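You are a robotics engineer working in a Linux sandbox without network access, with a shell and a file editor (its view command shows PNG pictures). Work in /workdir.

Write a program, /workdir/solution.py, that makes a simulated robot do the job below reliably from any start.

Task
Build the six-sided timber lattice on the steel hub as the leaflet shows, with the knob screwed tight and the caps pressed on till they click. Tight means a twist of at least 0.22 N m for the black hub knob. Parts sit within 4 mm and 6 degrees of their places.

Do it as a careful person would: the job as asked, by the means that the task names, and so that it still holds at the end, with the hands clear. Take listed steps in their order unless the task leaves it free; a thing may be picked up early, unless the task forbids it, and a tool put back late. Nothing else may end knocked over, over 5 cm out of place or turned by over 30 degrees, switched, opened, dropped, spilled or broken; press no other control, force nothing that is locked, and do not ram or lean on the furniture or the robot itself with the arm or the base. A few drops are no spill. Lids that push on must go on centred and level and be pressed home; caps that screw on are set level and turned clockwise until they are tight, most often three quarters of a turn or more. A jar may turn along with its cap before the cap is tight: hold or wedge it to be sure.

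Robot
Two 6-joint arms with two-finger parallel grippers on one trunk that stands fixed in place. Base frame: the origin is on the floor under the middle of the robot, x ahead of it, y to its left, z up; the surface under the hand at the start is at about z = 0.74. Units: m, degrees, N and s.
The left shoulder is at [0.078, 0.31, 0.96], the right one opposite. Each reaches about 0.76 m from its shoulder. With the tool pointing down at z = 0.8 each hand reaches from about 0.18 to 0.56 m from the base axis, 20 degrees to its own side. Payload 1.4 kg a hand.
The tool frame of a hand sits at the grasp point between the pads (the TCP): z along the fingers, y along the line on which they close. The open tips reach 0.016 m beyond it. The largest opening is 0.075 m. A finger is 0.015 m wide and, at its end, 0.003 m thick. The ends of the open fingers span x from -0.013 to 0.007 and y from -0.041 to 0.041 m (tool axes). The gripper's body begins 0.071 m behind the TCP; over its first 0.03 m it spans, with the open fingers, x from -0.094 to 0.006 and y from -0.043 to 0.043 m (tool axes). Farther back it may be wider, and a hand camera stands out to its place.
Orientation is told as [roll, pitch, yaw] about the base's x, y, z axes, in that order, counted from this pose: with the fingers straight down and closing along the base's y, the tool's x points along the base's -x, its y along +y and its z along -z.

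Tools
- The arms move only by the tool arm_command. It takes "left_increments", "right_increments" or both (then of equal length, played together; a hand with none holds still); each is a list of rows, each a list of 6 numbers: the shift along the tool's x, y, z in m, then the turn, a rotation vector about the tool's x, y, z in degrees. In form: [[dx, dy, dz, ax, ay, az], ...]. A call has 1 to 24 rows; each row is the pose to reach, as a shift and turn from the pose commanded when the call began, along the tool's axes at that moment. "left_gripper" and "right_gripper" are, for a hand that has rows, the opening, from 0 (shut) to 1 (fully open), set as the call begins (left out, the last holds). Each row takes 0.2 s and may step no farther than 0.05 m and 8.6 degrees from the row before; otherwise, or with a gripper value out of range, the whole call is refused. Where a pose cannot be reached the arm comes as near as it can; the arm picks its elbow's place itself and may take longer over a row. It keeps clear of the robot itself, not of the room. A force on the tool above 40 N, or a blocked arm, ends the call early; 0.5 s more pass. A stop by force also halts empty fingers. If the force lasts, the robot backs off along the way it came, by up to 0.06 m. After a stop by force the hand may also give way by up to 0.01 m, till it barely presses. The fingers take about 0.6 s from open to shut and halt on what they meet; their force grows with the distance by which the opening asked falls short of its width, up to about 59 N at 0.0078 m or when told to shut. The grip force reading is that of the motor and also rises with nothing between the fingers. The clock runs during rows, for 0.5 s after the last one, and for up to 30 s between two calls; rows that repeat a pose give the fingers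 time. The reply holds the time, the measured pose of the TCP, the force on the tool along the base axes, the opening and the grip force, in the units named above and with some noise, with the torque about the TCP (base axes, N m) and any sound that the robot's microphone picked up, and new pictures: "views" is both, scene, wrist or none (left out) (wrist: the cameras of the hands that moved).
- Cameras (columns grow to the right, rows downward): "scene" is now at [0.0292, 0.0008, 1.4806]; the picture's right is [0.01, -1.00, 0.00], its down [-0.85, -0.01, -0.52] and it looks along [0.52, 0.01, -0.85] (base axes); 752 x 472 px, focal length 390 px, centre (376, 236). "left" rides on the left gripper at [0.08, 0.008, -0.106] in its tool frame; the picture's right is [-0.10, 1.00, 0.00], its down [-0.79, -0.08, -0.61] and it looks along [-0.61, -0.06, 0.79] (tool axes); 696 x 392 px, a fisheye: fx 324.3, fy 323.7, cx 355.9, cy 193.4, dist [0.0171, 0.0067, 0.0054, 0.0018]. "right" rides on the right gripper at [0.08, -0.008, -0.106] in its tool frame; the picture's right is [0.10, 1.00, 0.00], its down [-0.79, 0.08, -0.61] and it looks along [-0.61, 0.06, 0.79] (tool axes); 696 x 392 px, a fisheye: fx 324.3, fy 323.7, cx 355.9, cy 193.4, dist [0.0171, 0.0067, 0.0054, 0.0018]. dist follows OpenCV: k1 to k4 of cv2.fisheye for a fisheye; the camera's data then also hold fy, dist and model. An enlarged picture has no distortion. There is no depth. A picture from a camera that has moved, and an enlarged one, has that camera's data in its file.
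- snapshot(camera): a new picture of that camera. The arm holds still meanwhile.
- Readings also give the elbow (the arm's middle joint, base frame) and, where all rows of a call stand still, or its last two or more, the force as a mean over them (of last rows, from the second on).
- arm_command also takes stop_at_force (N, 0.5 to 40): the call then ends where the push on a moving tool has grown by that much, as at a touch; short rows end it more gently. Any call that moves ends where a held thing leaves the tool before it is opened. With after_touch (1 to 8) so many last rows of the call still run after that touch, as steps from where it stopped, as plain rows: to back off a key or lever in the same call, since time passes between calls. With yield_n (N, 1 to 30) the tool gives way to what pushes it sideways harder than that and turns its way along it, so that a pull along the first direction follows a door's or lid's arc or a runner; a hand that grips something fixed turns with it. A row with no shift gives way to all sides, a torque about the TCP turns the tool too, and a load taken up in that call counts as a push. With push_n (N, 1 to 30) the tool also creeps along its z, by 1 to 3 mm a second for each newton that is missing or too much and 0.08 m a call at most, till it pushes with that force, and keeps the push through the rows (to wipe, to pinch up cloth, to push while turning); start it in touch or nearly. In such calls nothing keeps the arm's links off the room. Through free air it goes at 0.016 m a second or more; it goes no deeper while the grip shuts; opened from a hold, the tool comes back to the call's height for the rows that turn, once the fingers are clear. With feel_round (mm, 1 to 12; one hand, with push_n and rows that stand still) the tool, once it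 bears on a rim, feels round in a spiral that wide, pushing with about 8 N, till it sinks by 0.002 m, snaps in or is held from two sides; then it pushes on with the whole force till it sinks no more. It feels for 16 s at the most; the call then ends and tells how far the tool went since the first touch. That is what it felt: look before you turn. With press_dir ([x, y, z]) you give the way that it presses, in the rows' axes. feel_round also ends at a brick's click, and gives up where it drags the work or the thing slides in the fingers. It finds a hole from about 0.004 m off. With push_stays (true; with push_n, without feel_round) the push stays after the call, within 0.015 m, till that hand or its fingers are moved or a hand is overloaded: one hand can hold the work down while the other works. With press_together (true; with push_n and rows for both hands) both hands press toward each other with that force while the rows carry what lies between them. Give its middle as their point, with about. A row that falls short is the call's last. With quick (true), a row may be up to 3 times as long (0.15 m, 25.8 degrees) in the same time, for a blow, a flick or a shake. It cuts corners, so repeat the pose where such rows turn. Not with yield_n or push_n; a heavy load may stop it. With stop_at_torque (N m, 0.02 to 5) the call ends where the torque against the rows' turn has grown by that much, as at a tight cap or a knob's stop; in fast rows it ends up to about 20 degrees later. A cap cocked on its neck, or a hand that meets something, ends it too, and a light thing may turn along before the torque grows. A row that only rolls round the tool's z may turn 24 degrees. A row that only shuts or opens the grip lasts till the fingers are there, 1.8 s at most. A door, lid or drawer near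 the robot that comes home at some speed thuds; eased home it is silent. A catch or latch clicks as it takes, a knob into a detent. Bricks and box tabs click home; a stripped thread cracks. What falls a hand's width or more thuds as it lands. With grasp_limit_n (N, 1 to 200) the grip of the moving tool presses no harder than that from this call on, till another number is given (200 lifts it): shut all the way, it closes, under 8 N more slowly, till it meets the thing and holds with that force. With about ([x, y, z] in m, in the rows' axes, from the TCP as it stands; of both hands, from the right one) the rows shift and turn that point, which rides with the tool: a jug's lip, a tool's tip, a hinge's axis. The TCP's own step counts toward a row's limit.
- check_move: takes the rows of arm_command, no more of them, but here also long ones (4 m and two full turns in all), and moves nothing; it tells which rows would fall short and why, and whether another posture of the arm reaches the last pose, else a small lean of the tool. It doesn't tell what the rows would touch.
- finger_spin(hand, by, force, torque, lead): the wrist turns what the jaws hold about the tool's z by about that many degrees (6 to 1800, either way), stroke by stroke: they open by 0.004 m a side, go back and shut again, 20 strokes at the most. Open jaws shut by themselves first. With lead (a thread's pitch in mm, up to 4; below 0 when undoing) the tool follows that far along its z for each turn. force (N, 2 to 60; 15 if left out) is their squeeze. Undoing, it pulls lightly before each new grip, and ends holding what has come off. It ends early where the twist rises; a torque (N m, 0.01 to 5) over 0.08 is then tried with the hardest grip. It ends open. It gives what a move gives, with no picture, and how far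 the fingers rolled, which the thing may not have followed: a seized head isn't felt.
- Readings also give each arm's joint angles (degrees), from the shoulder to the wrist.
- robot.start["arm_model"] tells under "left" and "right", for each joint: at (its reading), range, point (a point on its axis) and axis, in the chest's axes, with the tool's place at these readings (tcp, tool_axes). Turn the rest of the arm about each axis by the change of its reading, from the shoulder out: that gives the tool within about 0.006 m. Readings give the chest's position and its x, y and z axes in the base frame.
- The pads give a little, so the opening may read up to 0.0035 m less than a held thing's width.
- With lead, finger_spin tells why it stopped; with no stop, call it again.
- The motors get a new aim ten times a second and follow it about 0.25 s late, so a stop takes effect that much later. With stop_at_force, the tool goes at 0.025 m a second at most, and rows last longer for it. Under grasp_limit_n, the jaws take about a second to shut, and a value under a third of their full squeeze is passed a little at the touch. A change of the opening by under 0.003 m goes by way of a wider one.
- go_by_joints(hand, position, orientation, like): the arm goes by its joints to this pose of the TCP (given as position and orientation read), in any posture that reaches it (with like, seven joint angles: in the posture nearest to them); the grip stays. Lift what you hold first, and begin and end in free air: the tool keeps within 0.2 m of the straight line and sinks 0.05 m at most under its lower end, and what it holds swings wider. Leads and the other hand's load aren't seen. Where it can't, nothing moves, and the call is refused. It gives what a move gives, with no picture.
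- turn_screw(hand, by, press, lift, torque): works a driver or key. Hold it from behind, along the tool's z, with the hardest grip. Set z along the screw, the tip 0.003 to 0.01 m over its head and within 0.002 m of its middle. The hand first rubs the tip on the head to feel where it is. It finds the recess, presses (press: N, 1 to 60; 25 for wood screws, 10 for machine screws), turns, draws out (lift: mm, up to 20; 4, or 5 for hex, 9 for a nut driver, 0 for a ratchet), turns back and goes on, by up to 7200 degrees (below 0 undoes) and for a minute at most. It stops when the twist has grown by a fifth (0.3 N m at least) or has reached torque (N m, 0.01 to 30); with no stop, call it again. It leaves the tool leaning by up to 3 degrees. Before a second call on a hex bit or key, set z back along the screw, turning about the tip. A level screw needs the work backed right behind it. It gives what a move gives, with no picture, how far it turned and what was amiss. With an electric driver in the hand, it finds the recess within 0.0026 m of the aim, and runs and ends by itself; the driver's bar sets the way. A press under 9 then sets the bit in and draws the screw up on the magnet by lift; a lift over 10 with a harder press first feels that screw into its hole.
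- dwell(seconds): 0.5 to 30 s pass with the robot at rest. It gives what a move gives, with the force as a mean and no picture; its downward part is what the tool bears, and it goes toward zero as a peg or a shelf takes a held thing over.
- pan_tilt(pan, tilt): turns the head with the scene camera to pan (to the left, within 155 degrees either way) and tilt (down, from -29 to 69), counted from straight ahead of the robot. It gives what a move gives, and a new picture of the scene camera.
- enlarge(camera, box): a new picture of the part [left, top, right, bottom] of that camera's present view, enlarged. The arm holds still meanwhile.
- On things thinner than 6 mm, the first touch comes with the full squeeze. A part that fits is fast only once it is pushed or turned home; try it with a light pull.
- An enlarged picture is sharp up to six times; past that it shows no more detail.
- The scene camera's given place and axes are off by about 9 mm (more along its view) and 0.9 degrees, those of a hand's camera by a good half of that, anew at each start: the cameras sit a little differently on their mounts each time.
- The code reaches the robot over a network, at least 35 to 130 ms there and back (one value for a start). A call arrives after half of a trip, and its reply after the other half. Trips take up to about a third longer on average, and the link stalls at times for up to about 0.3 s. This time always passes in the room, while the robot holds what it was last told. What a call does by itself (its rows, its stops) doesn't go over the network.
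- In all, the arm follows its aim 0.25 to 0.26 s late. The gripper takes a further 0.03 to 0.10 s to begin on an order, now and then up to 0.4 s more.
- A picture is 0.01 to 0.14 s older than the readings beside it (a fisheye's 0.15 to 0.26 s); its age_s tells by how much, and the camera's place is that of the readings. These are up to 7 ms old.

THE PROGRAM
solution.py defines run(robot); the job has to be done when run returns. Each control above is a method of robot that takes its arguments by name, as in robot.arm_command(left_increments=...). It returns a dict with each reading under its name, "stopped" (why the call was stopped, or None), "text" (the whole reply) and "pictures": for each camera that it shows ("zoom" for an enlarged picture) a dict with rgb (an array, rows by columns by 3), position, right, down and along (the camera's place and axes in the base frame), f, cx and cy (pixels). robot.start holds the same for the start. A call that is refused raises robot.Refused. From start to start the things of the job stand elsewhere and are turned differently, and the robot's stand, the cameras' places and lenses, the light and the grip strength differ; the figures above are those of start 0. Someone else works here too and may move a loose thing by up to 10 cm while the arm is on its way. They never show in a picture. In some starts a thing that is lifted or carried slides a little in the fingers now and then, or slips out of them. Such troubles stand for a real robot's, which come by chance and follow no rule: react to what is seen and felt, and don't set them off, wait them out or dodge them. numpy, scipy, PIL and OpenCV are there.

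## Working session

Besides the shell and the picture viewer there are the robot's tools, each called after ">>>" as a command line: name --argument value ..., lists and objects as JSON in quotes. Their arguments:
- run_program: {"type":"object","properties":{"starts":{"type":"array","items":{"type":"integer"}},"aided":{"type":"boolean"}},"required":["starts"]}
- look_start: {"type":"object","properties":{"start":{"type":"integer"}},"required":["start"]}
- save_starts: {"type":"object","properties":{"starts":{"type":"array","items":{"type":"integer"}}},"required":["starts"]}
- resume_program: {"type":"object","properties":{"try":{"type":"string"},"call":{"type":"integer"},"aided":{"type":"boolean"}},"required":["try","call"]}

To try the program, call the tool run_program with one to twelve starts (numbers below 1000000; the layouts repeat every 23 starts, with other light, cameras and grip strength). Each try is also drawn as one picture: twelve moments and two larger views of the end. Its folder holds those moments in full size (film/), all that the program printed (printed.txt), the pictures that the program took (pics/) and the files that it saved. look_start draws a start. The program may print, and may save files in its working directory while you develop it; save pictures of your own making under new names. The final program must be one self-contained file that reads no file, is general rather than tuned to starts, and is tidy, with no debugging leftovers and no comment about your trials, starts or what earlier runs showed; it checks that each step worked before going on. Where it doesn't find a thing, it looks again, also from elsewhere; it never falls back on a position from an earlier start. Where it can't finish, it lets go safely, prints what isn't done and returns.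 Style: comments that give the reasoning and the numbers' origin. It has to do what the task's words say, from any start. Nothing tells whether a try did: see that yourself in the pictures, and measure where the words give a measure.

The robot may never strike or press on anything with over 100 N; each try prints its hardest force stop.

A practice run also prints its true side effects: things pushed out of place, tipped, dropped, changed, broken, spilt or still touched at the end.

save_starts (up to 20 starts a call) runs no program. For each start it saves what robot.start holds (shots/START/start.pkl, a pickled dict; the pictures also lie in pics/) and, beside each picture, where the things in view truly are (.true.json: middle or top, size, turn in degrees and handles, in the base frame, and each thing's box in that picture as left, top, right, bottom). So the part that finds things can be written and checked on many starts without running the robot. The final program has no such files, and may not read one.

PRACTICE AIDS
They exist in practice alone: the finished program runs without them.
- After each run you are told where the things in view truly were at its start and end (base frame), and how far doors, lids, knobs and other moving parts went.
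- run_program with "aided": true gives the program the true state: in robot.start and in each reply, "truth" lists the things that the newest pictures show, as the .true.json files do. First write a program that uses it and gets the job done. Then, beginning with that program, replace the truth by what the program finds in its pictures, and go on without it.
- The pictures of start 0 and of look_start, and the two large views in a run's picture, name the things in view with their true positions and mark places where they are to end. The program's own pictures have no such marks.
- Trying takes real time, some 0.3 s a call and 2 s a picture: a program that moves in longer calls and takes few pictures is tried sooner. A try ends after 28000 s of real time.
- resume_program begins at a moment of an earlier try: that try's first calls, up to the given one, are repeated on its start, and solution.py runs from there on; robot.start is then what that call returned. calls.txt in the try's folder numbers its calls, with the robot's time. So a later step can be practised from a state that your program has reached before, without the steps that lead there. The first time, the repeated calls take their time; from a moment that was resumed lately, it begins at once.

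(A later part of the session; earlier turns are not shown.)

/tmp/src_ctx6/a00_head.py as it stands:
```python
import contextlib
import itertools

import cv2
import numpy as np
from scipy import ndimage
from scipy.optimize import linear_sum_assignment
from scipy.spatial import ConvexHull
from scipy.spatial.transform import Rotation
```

```bash
cd /workdir; cat src/b30_job.py src/a90_arm.py src/a00_head.py
```

```text
# ----------------------------------------------------------------------------
# The job
# ----------------------------------------------------------------------------

class Job(Fitter):
    """Goes through the leaflet's steps. Each move is planned from what is known then, so after
    a setback it is enough to empty the hands and look round."""

    def __init__(self, robot):
        super().__init__(robot)
        self.site, self.founded = None, False   # where the hub belongs, and whether it is there
        self.move = None                        # the move under way
        self.surveyed = None                    # the leaflet's step for which all was last checked

    def due(self):
        """The leaflet's step that is to be done, or None after the last."""
        return min((seat.step for seat in self.seats if not seat.part or seat.kind is KNOB and not self.tight), default=None)

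    def planner(self):
        if self.site is None:
            self.site = Planner(self.arms, self.bench, self.parts, self.seats).choose_site()
            self.founded = norm(self.site[:2, 3] - self.hub.pose[:2, 3]) < 1e-6
        if self.founded:
            self.site = self.hub.pose
        return Planner(self.arms, self.bench, self.parts, self.seats, self.site)

    def look_round(self):
        puzzles = self.survey()
        for arm in self.arms:
            if not arm.calibrated:
                self.calibrate(arm)
                self.park(arm)
        self.search(puzzles)
        if not self.hub.known:
            raise Setback("the hub isn't found")
        if len(self.lattice()) == 1 and self.site is not None and norm(self.hub.pose[:2, 3] - self.site[:2, 3]) > 0.02:
            self.site = None
        self.surveyed = self.due()

    def step(self):
        """Make the next move."""
        knob = next(seat.part for seat in self.seats if seat.kind is KNOB)
        self.move = move = self.knob_move(knob) if knob and not self.tight else self.planner().next_move()
        if move is None:
            raise Setback(f"no part for step {self.due()} can be taken")
        known = len(self.known())
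        getattr(self, move.action)(move)
        self.founded |= move.part is self.hub
        if len(self.known()) < known or move.action == "drag":
            self.surveyed = None
        self.move = None

    def recover(self):
        """After a move that failed, get the hand empty and away from the parts."""
        move = self.move
        arm, part = move.arm, move.part
        part.snags.append((arm, move.grasp))
        move.setbacks += 1
        arm.relax(opening=0 if arm.held else None)
        if arm.held and arm.opening < 3 * MM:
            arm.held, arm.load = None, 0.0
            self.lose(part)
        if not arm.held:
            arm.grip(max(arm.opening + PLAY, move.width + 2 * PLAY))
            arm.go(arm.raised(arm.pose, 0.04), wait=0)
        elif part.seat or move.seat and self.clicked(move):
            self.release(move)
        else:
            away = self.planner().put_away(move) if move.setbacks < 3 else None
            if away:
                arm.go(arm.raised(arm.pose, np.clip(TABLE + PIN_TOP + 0.01 - part.pose[2, 3], 0.01, 0.045)), wait=0)
                self.put(away)
            else:
                self.set_down(arm)
        self.move = None

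    def set_down(self, arm):
        """Lower what the hand holds onto whatever lies below, and let it go."""
        lowest = apply(arm.held.pose, arm.held.kind.shape.points)[:, 2].min()
        with contextlib.suppress(Setback):
            arm.go(shift(z=TABLE - lowest) @ arm.pose, step=4 * MM, stop_at_force=8)
        self.lose(self.let_go(arm, None))
        arm.go(arm.raised(arm.pose, 0.04), wait=0)

    def build(self):
        """Go on till the lattice is whole, or till eight setbacks or 15 moves have brought no progress."""
        progress = setbacks = moves = 0
        while setbacks < 8 and moves < 15:
            try:
                if self.move:
                    self.recover()
                if self.surveyed is None or self.surveyed != self.due():
                    self.look_round()
                if not self.due():
                    return
                moves += 1
                self.step()
            except Setback as setback:
                print(f"Setback: {setback}.")
                self.surveyed = None
                setbacks += 1
            if len(self.lattice()) + self.tight > progress:
                progress, setbacks, moves = len(self.lattice()) + self.tight, 0, 0

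    def leave(self):
        """Empty the hands and take them away, whatever has happened."""
        for _ in range(4):
            with contextlib.suppress(Setback):
                if self.move:
                    self.recover()
                for arm in self.arms:
                    self.park(arm)
                return

    def faults(self):
        """What isn't as the task asks."""
        faults = [] if self.tight else ["the knob isn't tight"]
        for seat in self.seats:
            if not seat.part:
                faults.append(f"a {seat.kind.name} of step {seat.step} isn't mounted")
            elif norm(seat.part.local[:3, 3] - seat.local[:3, 3]) > 4 * MM:
                faults.append(f"a {seat.kind.name} seems to be over 4 mm off its place")
        return faults


def run(robot):
    job = Job(robot)
    try:
        job.build()
    finally:
        job.leave()
    print("Not done: " + "; ".join(job.faults()) + "." if job.faults() else "The lattice is built.")

# ----------------------------------------------------------------------------
# Moving an arm
# ----------------------------------------------------------------------------

class Setback(Exception):
    """A step didn't work; the program has to look round and plan anew."""


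class Unreachable(Setback):
    """The arm can't go that way."""


def line(a, b, step):
    """The poses after a on the straight way to b, at most step (m) apart, or a like turn."""
    way = step_of(inverse(a) @ b)
    count = int(np.ceil(max(norm(way[:3]), 0.25 * norm(way[3:]), 1e-9) / step))
    return [between(a, b, (k + 1) / count) for k in range(count)]


class Arm(Hand):
    """A soft joint only moves once its command is ahead of it by what its friction takes. So
    each joint's command leads by that much while it moves, and by the bend that a load causes."""

    SLACK = np.array([0.22, 0.38, 0.3, 0.33, 0.4, 0.35]) * DEG
    STIFFNESS = np.array([80, 80, 80, 10, 10, 10])   # N m for each radian

    def __init__(self, call, belief, start, name):
        super().__init__(belief, start, name)
        self.call = call
        self.command = self.reading   # rows count from the pose last commanded, which isn't told
        self.held, self.calibrated = None, False

    def aim(self, reading, lead=0.0, push=0.0):
        """The command that holds the tool at a reading, pushing down with that force."""
        joints = self.linkage.angles(reading)
        jacobian = self.linkage.forward(joints)[1]
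        # With its command more than some 13 cm ahead, the robot takes the arm for blocked.
        push = min(push, 0.125 / norm(jacobian[:3] @ (jacobian[2] / self.STIFFNESS)))
        lead = lead + jacobian[2] * (9.81 * self.load - push) / self.STIFFNESS
        return self.linkage.forward(self.linkage.within(joints + lead))[0]

    def play(self, commands, opening=None, **options):
        """Send these commanded poses, in as many rows and calls as the robot's limits ask for."""
        poses = [self.command]
        for command in commands:
            way = step_of(inverse(poses[-1]) @ command)
            count = int(max(norm(way[:3]) / 0.047, norm(way[3:]) / (8 * DEG))) + 1
            poses += [between(poses[-1], command, (k + 1) / count) for k in range(count)]
        if opening is not None:
            options[self.name + "_gripper"] = float(np.clip(opening / FULL_OPENING, 0, 1))
        views = options.pop("views", "none")
        for first in range(1, len(poses), 24):
            chunk = poses[first:first + 24]
            rows = [(step_of(inverse(self.command) @ T) / spread(1000, 1)).tolist() for T in chunk]
            reply = self.call("arm_command", **{self.name + "_increments": rows}, **options,
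                              views=views if first + 24 >= len(poses) else "none")
            self.command = chunk[-1]
            if reply["stopped"] or "out of reach" in reply["text"]:
                self.command = self.aim(self.reading)
                if reply["stopped"]:
                    raise Setback(f"the {self.name} arm was stopped: {reply['stopped']}")
                raise Unreachable(f"the {self.name} arm fell short")
        return reply

    def leading(self, readings, push=0.0):
        """The commands that take the tool through these readings."""
        at, sides, commands = self.linkage.angles(self.reading), np.zeros(6), []
        for reading, joints in zip(readings, self.linkage.solve(np.array(readings))[0]):
            moving = abs(joints - at) > 0.04 * DEG
            sides, at = np.where(moving, np.sign(joints - at), sides), np.where(moving, joints, at)
            commands.append(self.aim(reading, sides * self.SLACK, push))
        return commands

    def follow(self, readings, wait=2, free=True, **options):
        """Go through these readings, wait there for so many rows, and ease off."""
        commands = self.leading(readings)
        reply = self.play(commands + commands[-1:] * wait + [self.aim(readings[-1])], **options)
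        if free:   # then what the tool is off by is partly an error of the command as counted here
            self.command = between(self.command, self.aim(self.reading), 0.4)
        return reply

    def go(self, *tools, step=12 * MM, **options):
        """Go straight through these true poses, all of them near."""
        readings = [self.reading]
        for tool in tools:
            readings += readings[-1:] + line(readings[-1], self.reading_for(tool), step)
        return self.follow(readings[2:], **options)

    def press(self, tool, force, stir=0.0, **options):
        """Bear down toward this pose with that force, stirring in a circle of that radius."""
        reading = self.reading_for(tool)
        commands = [self.aim(reading, push=force * part) for part in np.linspace(0, 1, 3 + int(force / 5))[1:]]
        for angle in np.arange(16) * 45 * DEG if stir else ():
            commands.append(shift(*apply(spin(angle), min(1, 0.4 + angle / 8) * stir * X)) @ self.aim(reading, push=force))
        return self.play(commands + [self.aim(reading, push=force)] * 2, **options)

    def relax(self, **options):
        """Stay where the tool is, without pushing."""
        return self.play(line(self.command, self.aim(self.reading), 0.02) + [self.aim(self.reading)], **options)

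    def off(self, tool):
        """How far the tool is from a pose, with turns counted at 7 cm from it."""
        way = step_of(inverse(tool) @ self.pose)
        return np.hypot(norm(way[:3]), 0.07 * norm(way[3:]))

    def settle(self, tool, tolerance, tries=3):
        for _ in range(tries):
            if self.off(tool) > tolerance:
                self.go(tool, wait=1)
        return self.off(tool)

    def grip(self, opening, **options):
        return self.play([self.command] * 3, opening, **options)

    def raised(self, tool, height, inward=0.0):
        """The tool raised by that much, and drawn in as far as asked or as its reach demands."""
        toward = (self.linkage.base - tool[:3, 3]) * (1, 1, 0)
        steps = np.clip(norm(toward) - 0.3, 0, inward) + np.arange(40) * 5 * MM
        tools = shift(*np.outer(steps, unit(toward)).T) @ shift(z=height) @ tool
        room = self.reach(tools)[1] / DEG
        # A degree of room, up to 10, is worth a centimetre; the first three are a must.
        return tools[np.argmax(np.minimum(room, 10) + 10 * np.minimum(room, 3) - 100 * steps)]

    def swing(self, stations):
        """Readings on the way by the joints through these readings, slowing down at each."""
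        joints, readings = self.linkage.within(self.linkage.solve(np.array(stations))[0]), []
        for a, b, first, last in zip(stations, stations[1:], joints, joints[1:]):
            length = max(norm(b[:3, 3] - a[:3, 3]) / 0.028, abs(last - first).max() / (4.5 * DEG))
            if length > 0.02:
                count = int(length) + 2
                parts = 0.5 - 0.5 * np.cos(np.pi * np.arange(1, count) / count)
                readings += [self.linkage.forward(first + part * (last - first))[0] for part in parts] + [b]
        return readings or stations[-1:]

    def travel(self, tool, room, opening=None, **options):
        """Go to a pose in free air by the lowest way that keeps 2 cm from everything."""
        start, best = self.pose, (np.inf, None, 0)
        width = max(self.opening, opening or 0)
        for lift, inward in sorted(itertools.product((-1, 0, 0.03, 0.06, 0.1, 0.16), (0, 0.1, 0.2)), key=sum):
            top = max(start[2, 3], tool[2, 3]) + lift
            corners = [self.raised(end, max(top - end[2, 3], 0), inward) for end in (start, tool)]
            readings = self.swing([self.reading, *map(self.reading_for, corners + [tool])])
            tools = np.array([start] + [self.model(self.linkage.angles(T), T, self.belief.x)[0] for T in readings])
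            gaps = room.gaps(self, tools, width)
            # Near the ends, no more room can be asked for than they have themselves.
            wanted = np.min([gaps[end] + 0.25 * norm(tools[:, :3, 3] - tools[end, :3, 3]) for end in (0, -1)], 0)
            lack = (np.minimum(wanted, 20 * MM) - gaps).max()
            if lack < best[0]:
                best = lack, readings, gaps.min() - min(gaps[0], 0)
            if lack < 2 * MM:
                break
        if best[2] < -1 * MM:
            raise Unreachable(f"the {self.name} hand has no clear way")
        return self.follow(best[1], opening=opening, **options)
import contextlib
import copy
import itertools

import cv2
import numpy as np
from scipy import ndimage
from scipy.optimize import linear_sum_assignment
from scipy.spatial import ConvexHull
from scipy.spatial.transform import Rotation
```

```bash
cd /workdir; cat src/b10_eyes.py; cat dev/t_plan.py; cat dev/harness.py; cat dev/main.py dev/mk.sh
```

```text
# ----------------------------------------------------------------------------
# Keeping track of the parts
# ----------------------------------------------------------------------------

class Workshop:
    """The robot and the parts, and the ways to look at them."""

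    def __init__(self, robot):
        self.robot, self.belief = robot, Belief()
        self.head = Camera("scene", self.belief, np.eye(4), None, spread(np.array([7, 7, 11]), 0.7))
        self.parts = [Part(self.belief, kind) for kind in KINDS for _ in range(kind.count)]
        self.hub, self.seats = self.parts[0], make_seats()
        self.arms = [Arm(self.call, self.belief, robot.start, name) for name in ("left", "right")]
        self.bench, self.random = None, np.random.default_rng(0)
        self.sight = None   # the newest picture of a hand's camera
        self.heard = ""     # the last sound
        self.tight = False  # whether the knob is

    def call(self, name, **arguments):
        try:
            reply = getattr(self.robot, name)(**arguments)
        except self.robot.Refused as refusal:
            raise Setback(f"{name} was refused: {refusal}") from refusal
        if "left_position" in reply:
            for arm in self.arms:
                arm.read(reply)
        self.heard = " ".join(text for text in reply["text"].splitlines() if text.startswith("heard")) or self.heard
        return reply

    def known(self):
        return [part for part in self.parts if part.known]

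    def lattice(self):
        return [self.hub] + [seat.part for seat in self.seats if seat.part]

    def room(self):
        return Room(self.bench, self.arms, self.known())

    def missing(self):
        return [part for part in self.parts if not part.known]

    def screens(self):
        return {arm: PALM for arm in self.arms} | {finger: finger.kind.shape for arm in self.arms for finger in arm.fingers}

    def view(self, camera, data):
        picture = Picture(data)
        if camera is self.head:
            camera.anchor = picture.pose
        camera.hues = picture.bench_hues(picture.pose, camera.hues)
        picture.classify(camera.hues)
        return Sight(picture, camera, self.known(), self.screens())

    def enlarged(self, camera, box):
        return self.view(camera, self.call("enlarge", camera=camera.name, box=[int(edge) for edge in box])["pictures"]["zoom"])

    def zoom(self, sight, points):
        """The same view, enlarged round these points if that shows them much better."""
        size = np.array([sight.picture.width, sight.picture.height])
        pixels = sight.picture.project(apply(inverse(sight.camera.pose), points))
        share = max(1 / 6, (1.5 * np.ptp(pixels, axis=0) / size).max())   # past six times, there is no more detail
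        if share > 0.6:
            sight.things = self.known()
            return sight
        half = np.ceil(size * share / 2)
        middle = np.clip(np.rint((pixels.min(0) + pixels.max(0)) / 2), half, size - half)
        return self.enlarged(sight.camera, (*(middle - half), *(middle + half)))

    def park(self, arm):
        """Beside the shoulder, the arm is out of the head's view and of the other arm's way."""
        tool = flat(0.12, arm.side * 0.58, arm.side * 60 * DEG, 1.0) @ pose(FINGERS_DOWN)
        if arm.off(tool) < 0.08:
            return
        try:
            if self.bench:
                arm.travel(tool, self.room(), wait=0)
            else:
                arm.follow(arm.swing([arm.reading, arm.raised(arm.reading, max(1 - arm.reading[2, 3], 0)), tool]), wait=0)
        except Unreachable:
            # The robot finds a way by itself, but that may sag by 5 cm, so it has to begin high up.
            with contextlib.suppress(Unreachable):
                arm.go(arm.raised(arm.pose, max(TABLE + 0.2 - arm.pose[2, 3], 0)), step=20 * MM)
            joints = np.zeros(7)
            joints[arm.linkage.used] = arm.linkage.angles(tool) / DEG
            self.call("go_by_joints", hand=arm.name, position=tool[:3, 3].tolist(), orientation=[0, 0, arm.side * 60],
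                      like=joints.tolist())
            arm.command = arm.aim(arm.reading)

    def lose(self, part):
        """The part isn't where it was believed to be."""
        if part.seat:
            part.seat.part = None
        if part.parent:
            part.hand_over(None)
        part.known, part.strayed, part.seat, part.kind = False, True, None, part.kind.upright

    def check_lattice(self, wide):
        """Find the lattice anew, in case it has been moved, and see that no part has left it."""
        lattice = self.lattice()
        for moved in (False, True):
            if moved:
                wide.track(lattice, self.hub, [sliding(50, 20)], (len(lattice) + 1) // 2)
            close = self.zoom(wide, apply(self.hub.pose, circle_points(PIN_CIRCLE, SPOKE_HEIGHT)))
            visible = list(close.visible(lattice))
            good = close.track(visible, self.hub, (sliding(1, 1), sliding(8, 5)), max(len(visible) // 2, 1))
            if good:
                for part in lattice[1:]:
                    if part not in good and close.lacks(part) and not (self.tight and part.seat.step <= 3):
                        self.lose(part)
                return
        if len(lattice) > 1:
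            raise Setback("the lattice isn't seen")
        self.lose(self.hub)

    def pick_out(self, sight):
        """Look for the missing parts in a picture, and tell where their colours show although none fits.
        Only a hand's camera is near enough to make out a part that lies on top of others."""
        puzzles = []
        for height, kind in itertools.product([TABLE] + [TABLE + 0.026] * (sight.camera is not self.head), KINDS):
            missing = [part for part in self.missing() if part.kind is kind and (part.strayed or height == TABLE)]
            sight.things = self.known()
            places = sight.spot(kind, self.bench.in_view, len(missing) + 2, height) if missing else []
            pixels = [sight.picture.project(apply(inverse(sight.camera.pose), place[:3, 3])) for place in places]
            for place, pixel in zip(places, pixels):
                if missing:
                    # Each fit tells more about the camera, and so about where a pixel lies.
                    place[:2, 3] = sight.picture.ground(sight.camera.pose, pixel, height)[:2]
                    if self.zoom(sight, apply(place, kind.shape.points)).identify(missing[0], place):
                        self.found(missing.pop(0))
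                    else:
                        puzzles.append(place[:2, 3])
        return puzzles

    def found(self, part):
        """Tidy up what a fit has told about a part."""
        seat = next(seat for seat in self.seats if seat.kind is KNOB)
        if part.kind is KNOB and len(self.lattice()) == 7 and norm(part.pose[:2, 3] - self.hub.pose[:2, 3]) < 5 * MM:
            # Its thread may have taken, so it can't be treated as loose.
            part.hand_over(self.hub)
            seat.part, part.seat = part, seat
        elif part.pose[2, 3] != TABLE and not part.perched:
            part.lay_flat(sliding(3, 3))

    def survey(self):
        """Check all parts with the head's camera, and look for those whose places aren't known."""
        for arm in self.arms:
            self.park(arm)
        wide = self.view(self.head, self.call("pan_tilt", pan=0, tilt=58)["pictures"]["scene"])
        self.bench = self.bench or Bench(wide.picture, self.head)
        if self.hub.known:
            self.check_lattice(wide)
        for part in self.known():
            if part not in self.lattice() and wide.lacks(part):
                self.lose(part)
        return self.pick_out(wide)

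    def search(self, puzzles):
        """Look for what the head doesn't find with the hands' cameras: where it was last and where
        the head was puzzled, twice and each time from another side, then all over."""
        places = [part.pose[:2, 3] for part in self.missing() if part.strayed] + puzzles[:3]
        for x, y in 2 * places + [self.hub.pose[:2, 3]] * self.hub.known + [(0.5, 0.35), (0.55, 0.1), (0.55, -0.2), (0.5, -0.5)]:
            if self.missing():
                arm, other = self.arms[::1 if y > self.random.uniform(-0.12, 0.12) else -1]
                self.park(other)
                dx, dy = (x, y) - arm.linkage.base[:2]
                yaw = np.arctan2(dy, dx) + self.random.uniform(-50, 50) * DEG
                tool = flat(x, y, yaw, TABLE) @ shift(-0.05) @ pose(turn(-15 * DEG * Y) @ FINGERS_DOWN)
                with contextlib.suppress(Unreachable):
                    self.see(arm, arm.travel(arm.raised(tool, 0.16), self.room(), FULL_OPENING, wait=3, views="wrist"))
                    self.pick_out(self.sight)

    def calibrate(self, arm):
        """Learn where the camera sits from the fingers, and the arm's errors from the parts."""
        for y, z, yaw, tilt, opening in ((0.3, 0.93, 10, 0, 75), (0.14, 0.9, -65, 15, 30), (0.3, 0.88, 45, 25, 50)):
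            tool = flat(0.38, arm.side * y, arm.side * yaw * DEG, z) @ pose(turn(-tilt * DEG * Y) @ FINGERS_DOWN)
            reply = arm.travel(tool, self.room(), opening * MM, wait=4, views="wrist")
            sight = self.view(arm.camera, reply["pictures"][arm.name])
            close = self.enlarged(arm.camera, (206, 110, 506, 380))
            Sight(close.picture, arm.camera, arm.fingers, {arm: PALM}).fit(arm.fingers)
            sight.fit(sight.visible(self.known()), 3)
        arm.calibrated = True

    def see(self, arm, reply=None):
        """Bring what the hand's camera shows up to date, and tell which parts it has confirmed."""
        reply = reply or arm.play([arm.command], views="wrist")
        sight, good = self.view(arm.camera, reply["pictures"][arm.name]), {}
        if arm.held:
            good = sight.track([arm.held], arm.held, (spread(0.2, 0.2), spread(np.array([4, 0.5, 4]), 5), spread(10, 15)), level=False)
        visible = sight.visible([part for part in self.known() if part is not arm.held])
        nearest = sorted(visible, key=lambda part: norm(part.pose[:3, 3] - arm.pose[:3, 3]))
        lattice = [part for part in nearest if part in self.lattice()][:8]
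        loose = [part for part in nearest if part not in self.lattice()][:10 - len(lattice)]
        for part in [self.hub] + loose:
            part.loosen(sliding(0.1, 0.1), level=True)
        good |= sight.fit(lattice + loose)
        clear = [part for part in lattice if visible[part].share > 0.5]
        if sum(part in good for part in clear) < len(clear) / 2:
            good |= sight.track(lattice, self.hub, (sliding(4, 3), sliding(15, 10)), (len(clear) + 1) // 2)
        for part in loose:
            if part not in good and visible[part].share > 0.5:
                good |= sight.track([part], part, (sliding(4, 4), sliding(15, 15)))
        self.sight = sight
        return good

    def viewpoint(self, arm, tool, height, things):
        """A pose about that far above the tool's, from where the hand's camera shows these things best."""
        room, camera, best = self.room(), arm.camera.local, (-np.inf, None)
        picture = Picture(self.robot.start["pictures"][arm.name])
        picture.margin = 30   # the camera may point some 5 degrees off
        level = spin(heading(tool @ spin(90 * DEG)))
        others = [(part.kind.shape, part.pose) for part in self.known() if part is not arm.held]
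        for x, y in itertools.product((0, -0.05, 0.05), repeat=2):
            view = arm.raised(shift(*apply(level, (x, y, 0))) @ tool, height)
            if arm.reach(view[None])[1][0] < 0:
                continue
            screens = [(PALM, view)] + [(part.kind.shape, view @ part.local) for part in [*arm.fingers, arm.held] if part]
            shares = [Outline(picture, view @ camera, thing.kind, thing.pose,
                              screens + [other for other in others if other[0] is not thing.kind.shape]).share
                      for thing in things]
            merit = min(np.mean(shares), 0.75) - 3 * np.hypot(x, y)
            merit -= 200 * max(15 * MM - room.gaps(arm, view[None], arm.opening)[0], 0)
            best = max(best, (merit, view), key=lambda pair: pair[0])
        return arm.raised(tool, height) if best[1] is None else best[1]
from st import *
def first(s):
    fs=sorted(int(f.split('_')[-1][:-4]) for f in glob.glob(f'../runs/022_start{s}/state_*.pkl'));job=load(f'../runs/022_start{s}/state_{fs[0]}.pkl')
    c=job.bench.corners();c=c[np.argsort(c[:,0])];return job,c[:2].mean(0)
class Moved:
    def __init__(s,b,d): s.b,s.d=b,d
    def corners(s): return s.b.corners()+s.d
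    def eye(s): return s.b.eye()
    def inside(s,p): return s.b.inside(p-s.d)
    def behind_leaflet(s,p): return s.b.behind_leaflet(p-s.d)
    in_view=Bench.in_view
def combo(i,k):
    job,f0=first(i);f1=first(k)[1];d=f1-f0
    for p in job.parts: p.put(shift(*d)@p.pose,None)
    job.bench=Moved(job.bench,d);return job
def play(job,tag,only_far=False,rng=np.random.default_rng(0)):
    t0=time.time();arms,parts,bench,seats,hub=job.arms,job.parts,job.bench,job.seats,job.hub
    site=job.site if job.site is not None else Planner(arms,bench,parts,seats).choose_site();log=[];t1=time.time();worst=0
    for n in range(70):
        if all(q.part for q in seats): break
        t2=time.time();pl=Planner(arms,bench,parts,seats,site)
        if only_far and not any(map(pl.beyond,pl.loose)): log.append('near');break
        m=pl.next_move();worst=max(worst,time.time()-t2)
        if m is None:
            kind=[q for q in seats if not q.part][0].kind
            bad=[q for q in pl.loose if q.kind.upright is kind] if pl.hub_in_place() else [hub]
            q=bad[0];a=min(arms,key=lambda a:norm(a.linkage.base[:2]-q.pose[:2,3]));d=q.pose[:2,3]-a.linkage.base[:2]
            log.append('!!%s r%.2f a%d n%s'%(q.kind.name,norm(d),wrap(heading(q.pose)-np.arctan2(d[1],d[0]))/DEG,[len(pl.taking(a,q)[0]) for a in arms]));break
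        tilt=np.arccos(np.clip(-m.grasp[2,2],-1,1))/DEG
        log.append('%s%s%s%d%s'%(m.part.kind.name[0],m.arm.name[0].upper(),dict(mount='',carry='>',rake='~',sweep='SW',drag='DR')[m.action],round(m.cost),'/%d'%round(tilt) if tilt>30 else ''))
        if m.action=='mount': m.seat.part,m.part.seat=m.part,m.seat;m.part.put(m.seat.local@m.turn,hub)
        elif m.action=='sweep':
            q=m.push[0];r=lambda T:min(norm(a.linkage.base[:2]-T[:2,3]) for a in arms)*1e3
            log[-1]+='(%s%d>%d)'%(q.kind.name[0],r(q.pose),r(m.push[3]));q.put(m.push[3]@flat(*rng.normal(size=3)*(.005,.005,.1)),None)
        elif m.action=='drag': hub.put(shift(*(m.place-m.part.pose)[:2,3])@hub.pose,None);site=hub.pose
        else:
            T=m.place@m.turn
            if lean_of(T)>.2:
                U=T@m.part.kind.tipping;m.part.kind=m.part.kind.upright if lean_of(U)<.8 else CAP_ON_SIDE;T=flat(*T[:2,3],heading(T) if m.part.kind is not CAP_ON_SIDE else np.arctan2(U[1,2],U[0,2]),TABLE);log[-1]+='roll'
            m.part.put(T,None)
        if m.part is hub: site=hub.pose
    print(tag,np.round(site[:2,3]*100).astype(int),len(log),'t%.0f+%.0f/%.0f'%(t1-t0,time.time()-t1,worst),*log,flush=True)
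if sys.argv[1]=='far':
    for i in range(12):
        for k in range(12):
            job=combo(i,k);pl=Planner(job.arms,job.bench,job.parts,job.seats);far=[p for p in pl.loose if pl.beyond(p)]
            if far: print('%d,%d'%(i,k),' '.join('%s%d'%(p.kind.name[0],min(norm(a.linkage.base[:2]-p.pose[:2,3]) for a in job.arms)*1e3) for p in far),end=' | ')
        print()
elif sys.argv[1]!='none':
    for a in sys.argv[2:]: play(combo(*map(int,a.split(','))),a,sys.argv[1]=='f')

# ---- development harness
import pickle,time,sys,os,traceback,io
np.set_printoptions(precision=1,suppress=True,linewidth=200,floatmode='fixed')
class _P(pickle.Pickler):
    def persistent_id(s,o):
        if isinstance(o,Kind): return ('kind',(list(KINDS)+FINGERS+list(ROLLED)).index(o))
        if isinstance(o,type) and o.__name__ in globals() and globals()[o.__name__] is o and o.__module__ in('<run_path>','__main__','lib','builtins_') : return ('cls',o.__name__)
        if o is _G.get('robot'): return ('robot',0)
        if getattr(o,'__name__','')=='call' and hasattr(o,'__self__'): return ('call',0)
        if isinstance(o,Sight): return ('none',0)
class _U(pickle.Unpickler):
    def persistent_load(s,p):
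        return {'kind':lambda:(list(KINDS)+FINGERS+list(ROLLED))[p[1]],'cls':lambda:globals()[p[1]],'robot':lambda:_G.get('robot'),'call':lambda:None,'none':lambda:None}[p[0]]()
_G={'robot':object(),'n':0,'pics':0,'err':[]}
def dump(job,name):
    p=job.bench.picture;keep=p.colour,p.hues,p.tones;p.colour=p.hues=p.tones=None
    def red(o): return (object.__new__,(type(o),),o.__dict__)
    class PP(_P):
        def reducer_override(s,o):
            if not isinstance(o,type) and globals().get(type(o).__name__) is type(o) and hasattr(o,'__dict__'): return (np.ndarray.__new__.__self__ and __import__('copyreg')._reconstructor,(type(o),object,None),o.__dict__)
            return NotImplemented
    with open(name,'wb') as f: PP(f).dump(job)
    p.colour,p.hues,p.tones=keep
def load(name):
    job=_U(open(name,'rb')).load()
    for a in job.arms: a.call=job.call
    if not hasattr(job,'random'):
        job.random=np.random.default_rng(0)
        for c,n,h in [(job.head,'scene',job.head_hues)]+[(a.camera,a.name,a.bench) for a in job.arms]: c.__class__=Camera;c.name=n;c.hues=h
        for p in job.parts: p.strayed=False
        for q in job.seats: q.tolerance=np.clip(q.travel/4,2.5*MM,5*MM)
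    return job
LOG=open('log.txt','w') if os.path.basename(os.getcwd())!='dev' else sys.stdout
def say(*a): print('[%d]'%_G['n'],*a,file=LOG,flush=True)
def mmdeg(T): return step_of(T)/spread(1,1)
_call=Workshop.call
def call(self,name,**kw):
    r=_call(self,name,**kw);_G['n']+=1;_G['t']=r.get('time',_G.get('t'))
    if 'truth' in r: _G['truth']=r['truth']
    ex=[l for l in r['text'].split('\n') if not l.startswith(('time','left_','right_','chest','head pan')) and 'joints allow' not in l]
    if _G.get('v') and name!='enlarge':
        for h in ('left','right'):
            if h+'_increments' in kw or kw.get('hand')==h: say('    .',h[0],len(kw.get(h+'_increments',[])),'op %.1f ff %.0f'%(r[h+'_opening']*1e3,r[h+'_finger_force']),'F',r[h+'_wrist_force'],'M',r[h+'_torque'],'pos',np.array(r[h+'_position'])*1e3,'t',r['time'])
    if _G.get('tw') is not None and name=='arm_command': _G['tw'].append(r[_G['twh']+'_torque'][2])
    if ex and name!='enlarge': say('  >',name,' | '.join(ex)[:400])
    return r
Workshop.call=call
_follow=Arm.follow
def follow(self,readings,wait=2,free=True,**kw):
    q0=self.linkage.angles(self.reading);r=_follow(self,readings,wait,free,**kw)
    _G['err'].append((self.name,free,wait,len(readings),self.load,q0,self.linkage.angles(readings[-1]),self.linkage.angles(self.reading),(self.reading-readings[-1])[:3,3],self.linkage.angles(readings[max(-3,-len(readings))])))
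    return r
Arm.follow=follow
def shot(job,sight,good,tag,things=None):
    im=np.ascontiguousarray(sight.picture.colour[...,::-1]).astype(np.uint8);im=(255*(im/255.)**.7).astype(np.uint8)
    for t,o in sight.outlines(list(sight.visible(job.known() if job else things)),job.belief.x).items():
        for p in o.pixel[::2]: cv2.circle(im,tuple(int(a) for a in np.round(p*16)),10,(0,255,0) if t in good else (0,0,255),-1,cv2.LINE_AA,4)
    cv2.putText(im,'%d %s'%(_G['n'],tag),(5,20),0,.6,(0,255,255),2);cv2.imwrite('s%04d%s.jpg'%(_G['n'],'' if job else 'i'),im)
_see=Workshop.see
def see(self,arm,reply=None,*a,**kw):
    h=arm.held;l0=h.local if h else None;T0=arm.pose;hub0=self.hub.pose;t0=time.process_time()
    good=_see(self,arm,reply,*a,**kw);shot(self,self.sight,good,arm.name)
    rel=lambda T,H:inverse(H)@T
    say('  see',' '.join('%s%d'%(t.kind.name[0].upper() if t is h else t.kind.name[0],o.quality*100) for t,o in good.items()),'| arm',(arm.pose-T0)[:3,3]*1e3,'hub',(self.hub.pose-hub0)[:2,3]*1e3,*(('held',mmdeg(inverse(l0)@h.local)) if h else ()),'%.1fs'%(time.process_time()-t0))
    return good
Workshop.see=see
def hook(cls,name,before=None,after=None):
    old=getattr(cls,name)
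    def new(self,*a,**k):
        if before: before(self,*a,**k)
        r=old(self,*a,**k)
        if after: after(self,r,*a,**k)
        return r
    setattr(cls,name,new)
def kname(p): return p.kind.name+('' if p.kind.upright is p.kind else '~%d'%p.kind.upright.lies.index(p.kind))
def tell(self,move,what=''):
    p=move.part
    say('MOVE',move.action,kname(p),self.parts.index(p),move.arm.name,'seat %d'%move.seat.number if move.seat else 'to %s'%(move.place[:2,3]*1e3),*(('push',move.push[0].kind.name,move.push[0].pose[:2,3]*1e3,'->',move.push[3][:2,3]*1e3) if move.push else ()),'from',p.pose[:3,3]*1e3,'lean %.0f'%(lean_of(p.pose)/DEG),'tilt %.0f'%(np.arccos(np.clip(-(p.pose@move.grasp)[2,2],-1,1))/DEG),'at',move.grasp[:3,3]*1e3,'w %.0f cost %.1f t %s'%(move.width*1e3,move.cost,_G['t']))
def off(self,tag,move): say(' ',tag,'off',mmdeg(inverse(self.seat_pose(move))@move.part.pose),'F',move.arm.force,'op %.1f'%(move.arm.opening*1e3))
hook(Fitter,'approach',tell)
hook(Fitter,'line_up',None,lambda s,r,m:off(s,'lined',m))
hook(Fitter,'slide_on',None,lambda s,r,m:off(s,'slid',m))
hook(Fitter,'release',None,lambda s,r,m:off(s,'after',m))
hook(Arm,'press',None,lambda s,r,tool,force,stir=0:say('  press',force,stir,'dz %.1f'%((s.pose-tool)[2,3]*1e3),'F',s.force))
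hook(Fitter,'turn_knob',lambda s,m:_G.update(tw=[],twh=m.arm.name,tk=(inverse(s.hub.pose)@m.part.pose)),
     lambda s,r,m:(say('  knob z %.1f stroke %.0f twist %.2f'%(_G['tk'][2,3]*1e3,s.stroke(m,heading(_G['tk']),_G['tk'][2,3])/DEG,r),np.round(np.array(_G['tw'])*100).astype(int),'F',m.arm.force,'hub',mmdeg(s.hub.pose)[[0,1,5]]),_G.update(tw=None)))
def skews(s): return np.array([wrap(heading(q.part.local)-heading(q.local))/DEG for q in s.seats if q.kind is SPOKE and q.part])
hook(Job,'look_round',None,lambda s,r:say('ROUND step',s.due(),'missing',[(s.parts.index(p),p.kind.name) for p in s.missing()],'hub',mmdeg(s.hub.pose)[[0,1,5]],'skews',skews(s)))
hook(Job,'step',lambda s:dump(s,'state_%d.pkl'%_G['n']))
hook(Job,'recover',lambda s:(dump(s,'state_%d.pkl'%_G['n']),say('RECOVER',s.move.part.kind.name,'held',bool(s.move.arm.held),'op %.1f'%(s.move.arm.opening*1e3),'at',s.move.part.pose[:3,3]*1e3)))
hook(Workshop,'lose',lambda s,p:say('  lose',p.kind.name,s.parts.index(p),p.pose[:3,3]*1e3))
hook(Sight,'identify',None,lambda s,r,p,place:_G['n']>14 and _ident(s,r,p,place))
def _ident(s,r,p,place):
    say('  identify',s.camera.name,kname(p),r,place[:3,3]*1e3,*((mmdeg(p.pose),) if r else ()))
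    s.things=s.things+[p]*r;shot(None,s,[p],'id',s.things)
_si=Setback.__init__
Setback.__init__=lambda s,*a:(_si(s,*a),say('SETBACK',*a))[0]
def begin(robot,state=None):
    _G['robot']=robot
    if not state: return Job(robot)
    job=load(state);_G['n']=int(state.split('_')[-1][:-4])
    robot.start.setdefault('pictures',{}).update(pickle.load(open('/workdir/shots/0/start.pkl','rb'))['pictures']);_G['t']=0
    return job
class Halt(Exception): pass
def whole(job):
    try:
        try: job.build()
        finally: dump(job,'state_%d.pkl'%_G['n']);job.leave()
    except Halt: pass
    except Exception: say(traceback.format_exc());print(traceback.format_exc()[-600:])
    import resource
    print('calls',_G['n'],'t',_G.get('t'),'cpu %.0f'%time.process_time(),'MB',resource.getrusage(0).ru_maxrss//1024,'seated',len(job.lattice())-1,'skews',skews(job),job.faults()[:3])
    for q in job.seats:
        if q.part: say('END',q.kind.name,q.number,mmdeg(inverse(q.local)@q.part.local),q.part.pose[:3,3]*1e3)
def run(robot):
    whole(begin(robot))
#!/bin/sh
cd /workdir; cat src/a*.py src/b*.py dev/harness.py ${1:-dev/main.py} > solution.py; python3 -m pyflakes solution.py 2>/dev/null | head; python3 -c "compile(open('solution.py').read(),'s','exec')"
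```

```bash
cd /workdir; cat dev/st.py; cat dev/ed.py; cat dev/ev.py; cat dev/fake.py; sh dev/mk.sh; cd dev; export OMP_NUM_THREADS=1; (timeout 200 /usr/bin/time -v python3 -X faulthandler t_plan.py f 9,0 2>&1 | egrep -v '^\s+(Page|Swaps|File sys|Socket|Signals|Vol|Invol|Average|Major|Minor)' | tail -20); free -m
```

```text
from lib import *
__name__='lib'
for _f in sorted(glob.glob('/workdir/src/b*.py'))+['/workdir/dev/harness.py']: exec(compile(open(_f).read(),_f,'exec'))
import lib
lib.__dict__.update({k:v for k,v in globals().items() if k not in lib.__dict__ and not k.startswith('__')})
class FakeRobot: start=start(0)
_G['robot']=FakeRobot()
def sub(f,a,b):
    f='/workdir/'+f;s=open(f).read();assert s.count(a)==1,(f,a[:60],s.count(a));open(f,'w').write(s.replace(a,b))
def cut(f,a,b,new):
    f='/workdir/'+f;s=open(f).read();assert s.count(a)==1,(f,a,s.count(a));i=s.index(a);j=s.index(b,i+1) if b else len(s);open(f,'w').write(s[:i]+new+s[j:])
import sys,re
# ev.py run [from [to]] : compact events
f=sys.argv[1];a=int(sys.argv[2]) if len(sys.argv)>2 else 0;b=int(sys.argv[3]) if len(sys.argv)>3 else 1e9;full=len(sys.argv)>4
last=None
for l in open(f'/workdir/runs/{f}/log.txt'):
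    m=re.match(r'\[(\d+)\]',l)
    if not m or not a<=int(m[1])<=b: continue
    l=re.sub(r'(\d)\.\d\b',r'\1',l.rstrip()) if re.search('MOVE|lose|identify|RECOVER',l) else l.rstrip()
    l=re.sub(r' +',' ',l).replace('[ ','[')
    if 'out of reach' in l:
        if last!='o': print(l[:6],'out of reach',l[l.find('(row'):][:90])
        last='o';continue
    if 'END' in l or 'stops so far' in l and 'stopped' not in l and 'heard' not in l: continue
    if not full and re.search(r' see | press | off \[| knob z|heard: snap|> arm_command .*stopped',l): continue
    last=None;print(re.sub(r' t \d+$| at \[.*?\] w',' w',l)[:150])
from st import *
import random
from st import _G
class Fake:
    class Refused(Exception): pass
    def __init__(s,job,p): s.job=job;s.start=start(0);s.cmd={a.name:a.reading for a in job.arms};s.op={a.name:a.opening for a in job.arms};s.t=0;s.p=p;s.turned=0
    def arm_command(s,**k):
        r={'stopped':None,'text':'','time':s.t,'pictures':{}}
        for a in s.job.arms:
            h=a.name;rows=k.get(h+'_increments');T=a.reading
            if rows:
                assert len(rows)<=24;s.t+=.5+.2*len(rows)
                s.cmd[h]=a.command@stepped(np.array(rows[-1])*spread(1000,1));T=s.cmd[h]
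                if _G.get('tw') is not None or _G.get('pr'): T=_G.get('want',T)
                if h+'_gripper' in k: s.op[h]=k[h+'_gripper']*.075 or (s.job.move.width if s.job.move and s.op[h]>0 else 0)
                if a.held and not a.held.seat and random.random()<s.p:
                    r['stopped']='fake';s.op[h]*=random.random()<.5
                if a.held and a.held.kind is CAP and _G.get('pr'): r['text']='heard: snap'
            j=np.zeros(7);j[a.linkage.used]=a.linkage.angles(T)/DEG
            r.update({h+'_joint angles':j,h+'_orientation':Rotation.from_matrix(T[:3,:3]@FINGERS_DOWN).as_euler('xyz',degrees=True),h+'_position':T[:3,3],h+'_opening':s.op[h],h+'_wrist_force':np.zeros(3),h+'_torque':np.array([0,0,.4])})
        return r
_aim=Arm.aim
def aim(s,reading,lead=0.,push=0.): _G['want']=reading;return _aim(s,reading,lead,push)
Arm.aim=aim
_pr=Arm.press
def press(s,*a,**k):
    _G['pr']=1
    try: return _pr(s,*a,**k)
    finally: _G['pr']=0
Arm.press=press
class S0:
    def lacks(s,p): return False
def see(self,arm,reply=None):
    self.sight=S0()
    k=self.parts[7]
    if k.seat and k.parent is self.hub: k.anchor=shift(z=-.6*MM)@k.anchor
    return {p:1 for p in self.known()}
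Workshop.see=see
def survey(self):
    for a in self.arms: self.park(a)
    for p in self.missing(): p.put(flat(*p.pose[:2,3],heading(p.pose),TABLE),None);p.known=True
    return []
Workshop.survey=survey
dump=lambda *a:None
import lib;lib.dump=dump
def main(s,p):
    B,arms,parts,bench=offline_state(s);R=FakeRobot();R.start=start(s);job=Job(R)
    job.belief.x,job.belief.P=B.x,B.P;bench.camera=job.head;job.bench=bench
    for a,b in zip(job.parts,parts): a.anchor=b.anchor;a.known=True
    for a in job.arms: a.calibrated=True
    job.robot=Fake(job,p);whole(job)
if __name__ in('__main__','lib'):
    import st;st.dump=dump
    random.seed(1);main(int(sys.argv[1]),float(sys.argv[2]))
timeout: failed to run command ‘/usr/bin/time’: No such file or directory
               total        used        free      shared  buff/cache   available
Mem:            3987         351        3600          13         262        3635
Swap:              0           0           0
```

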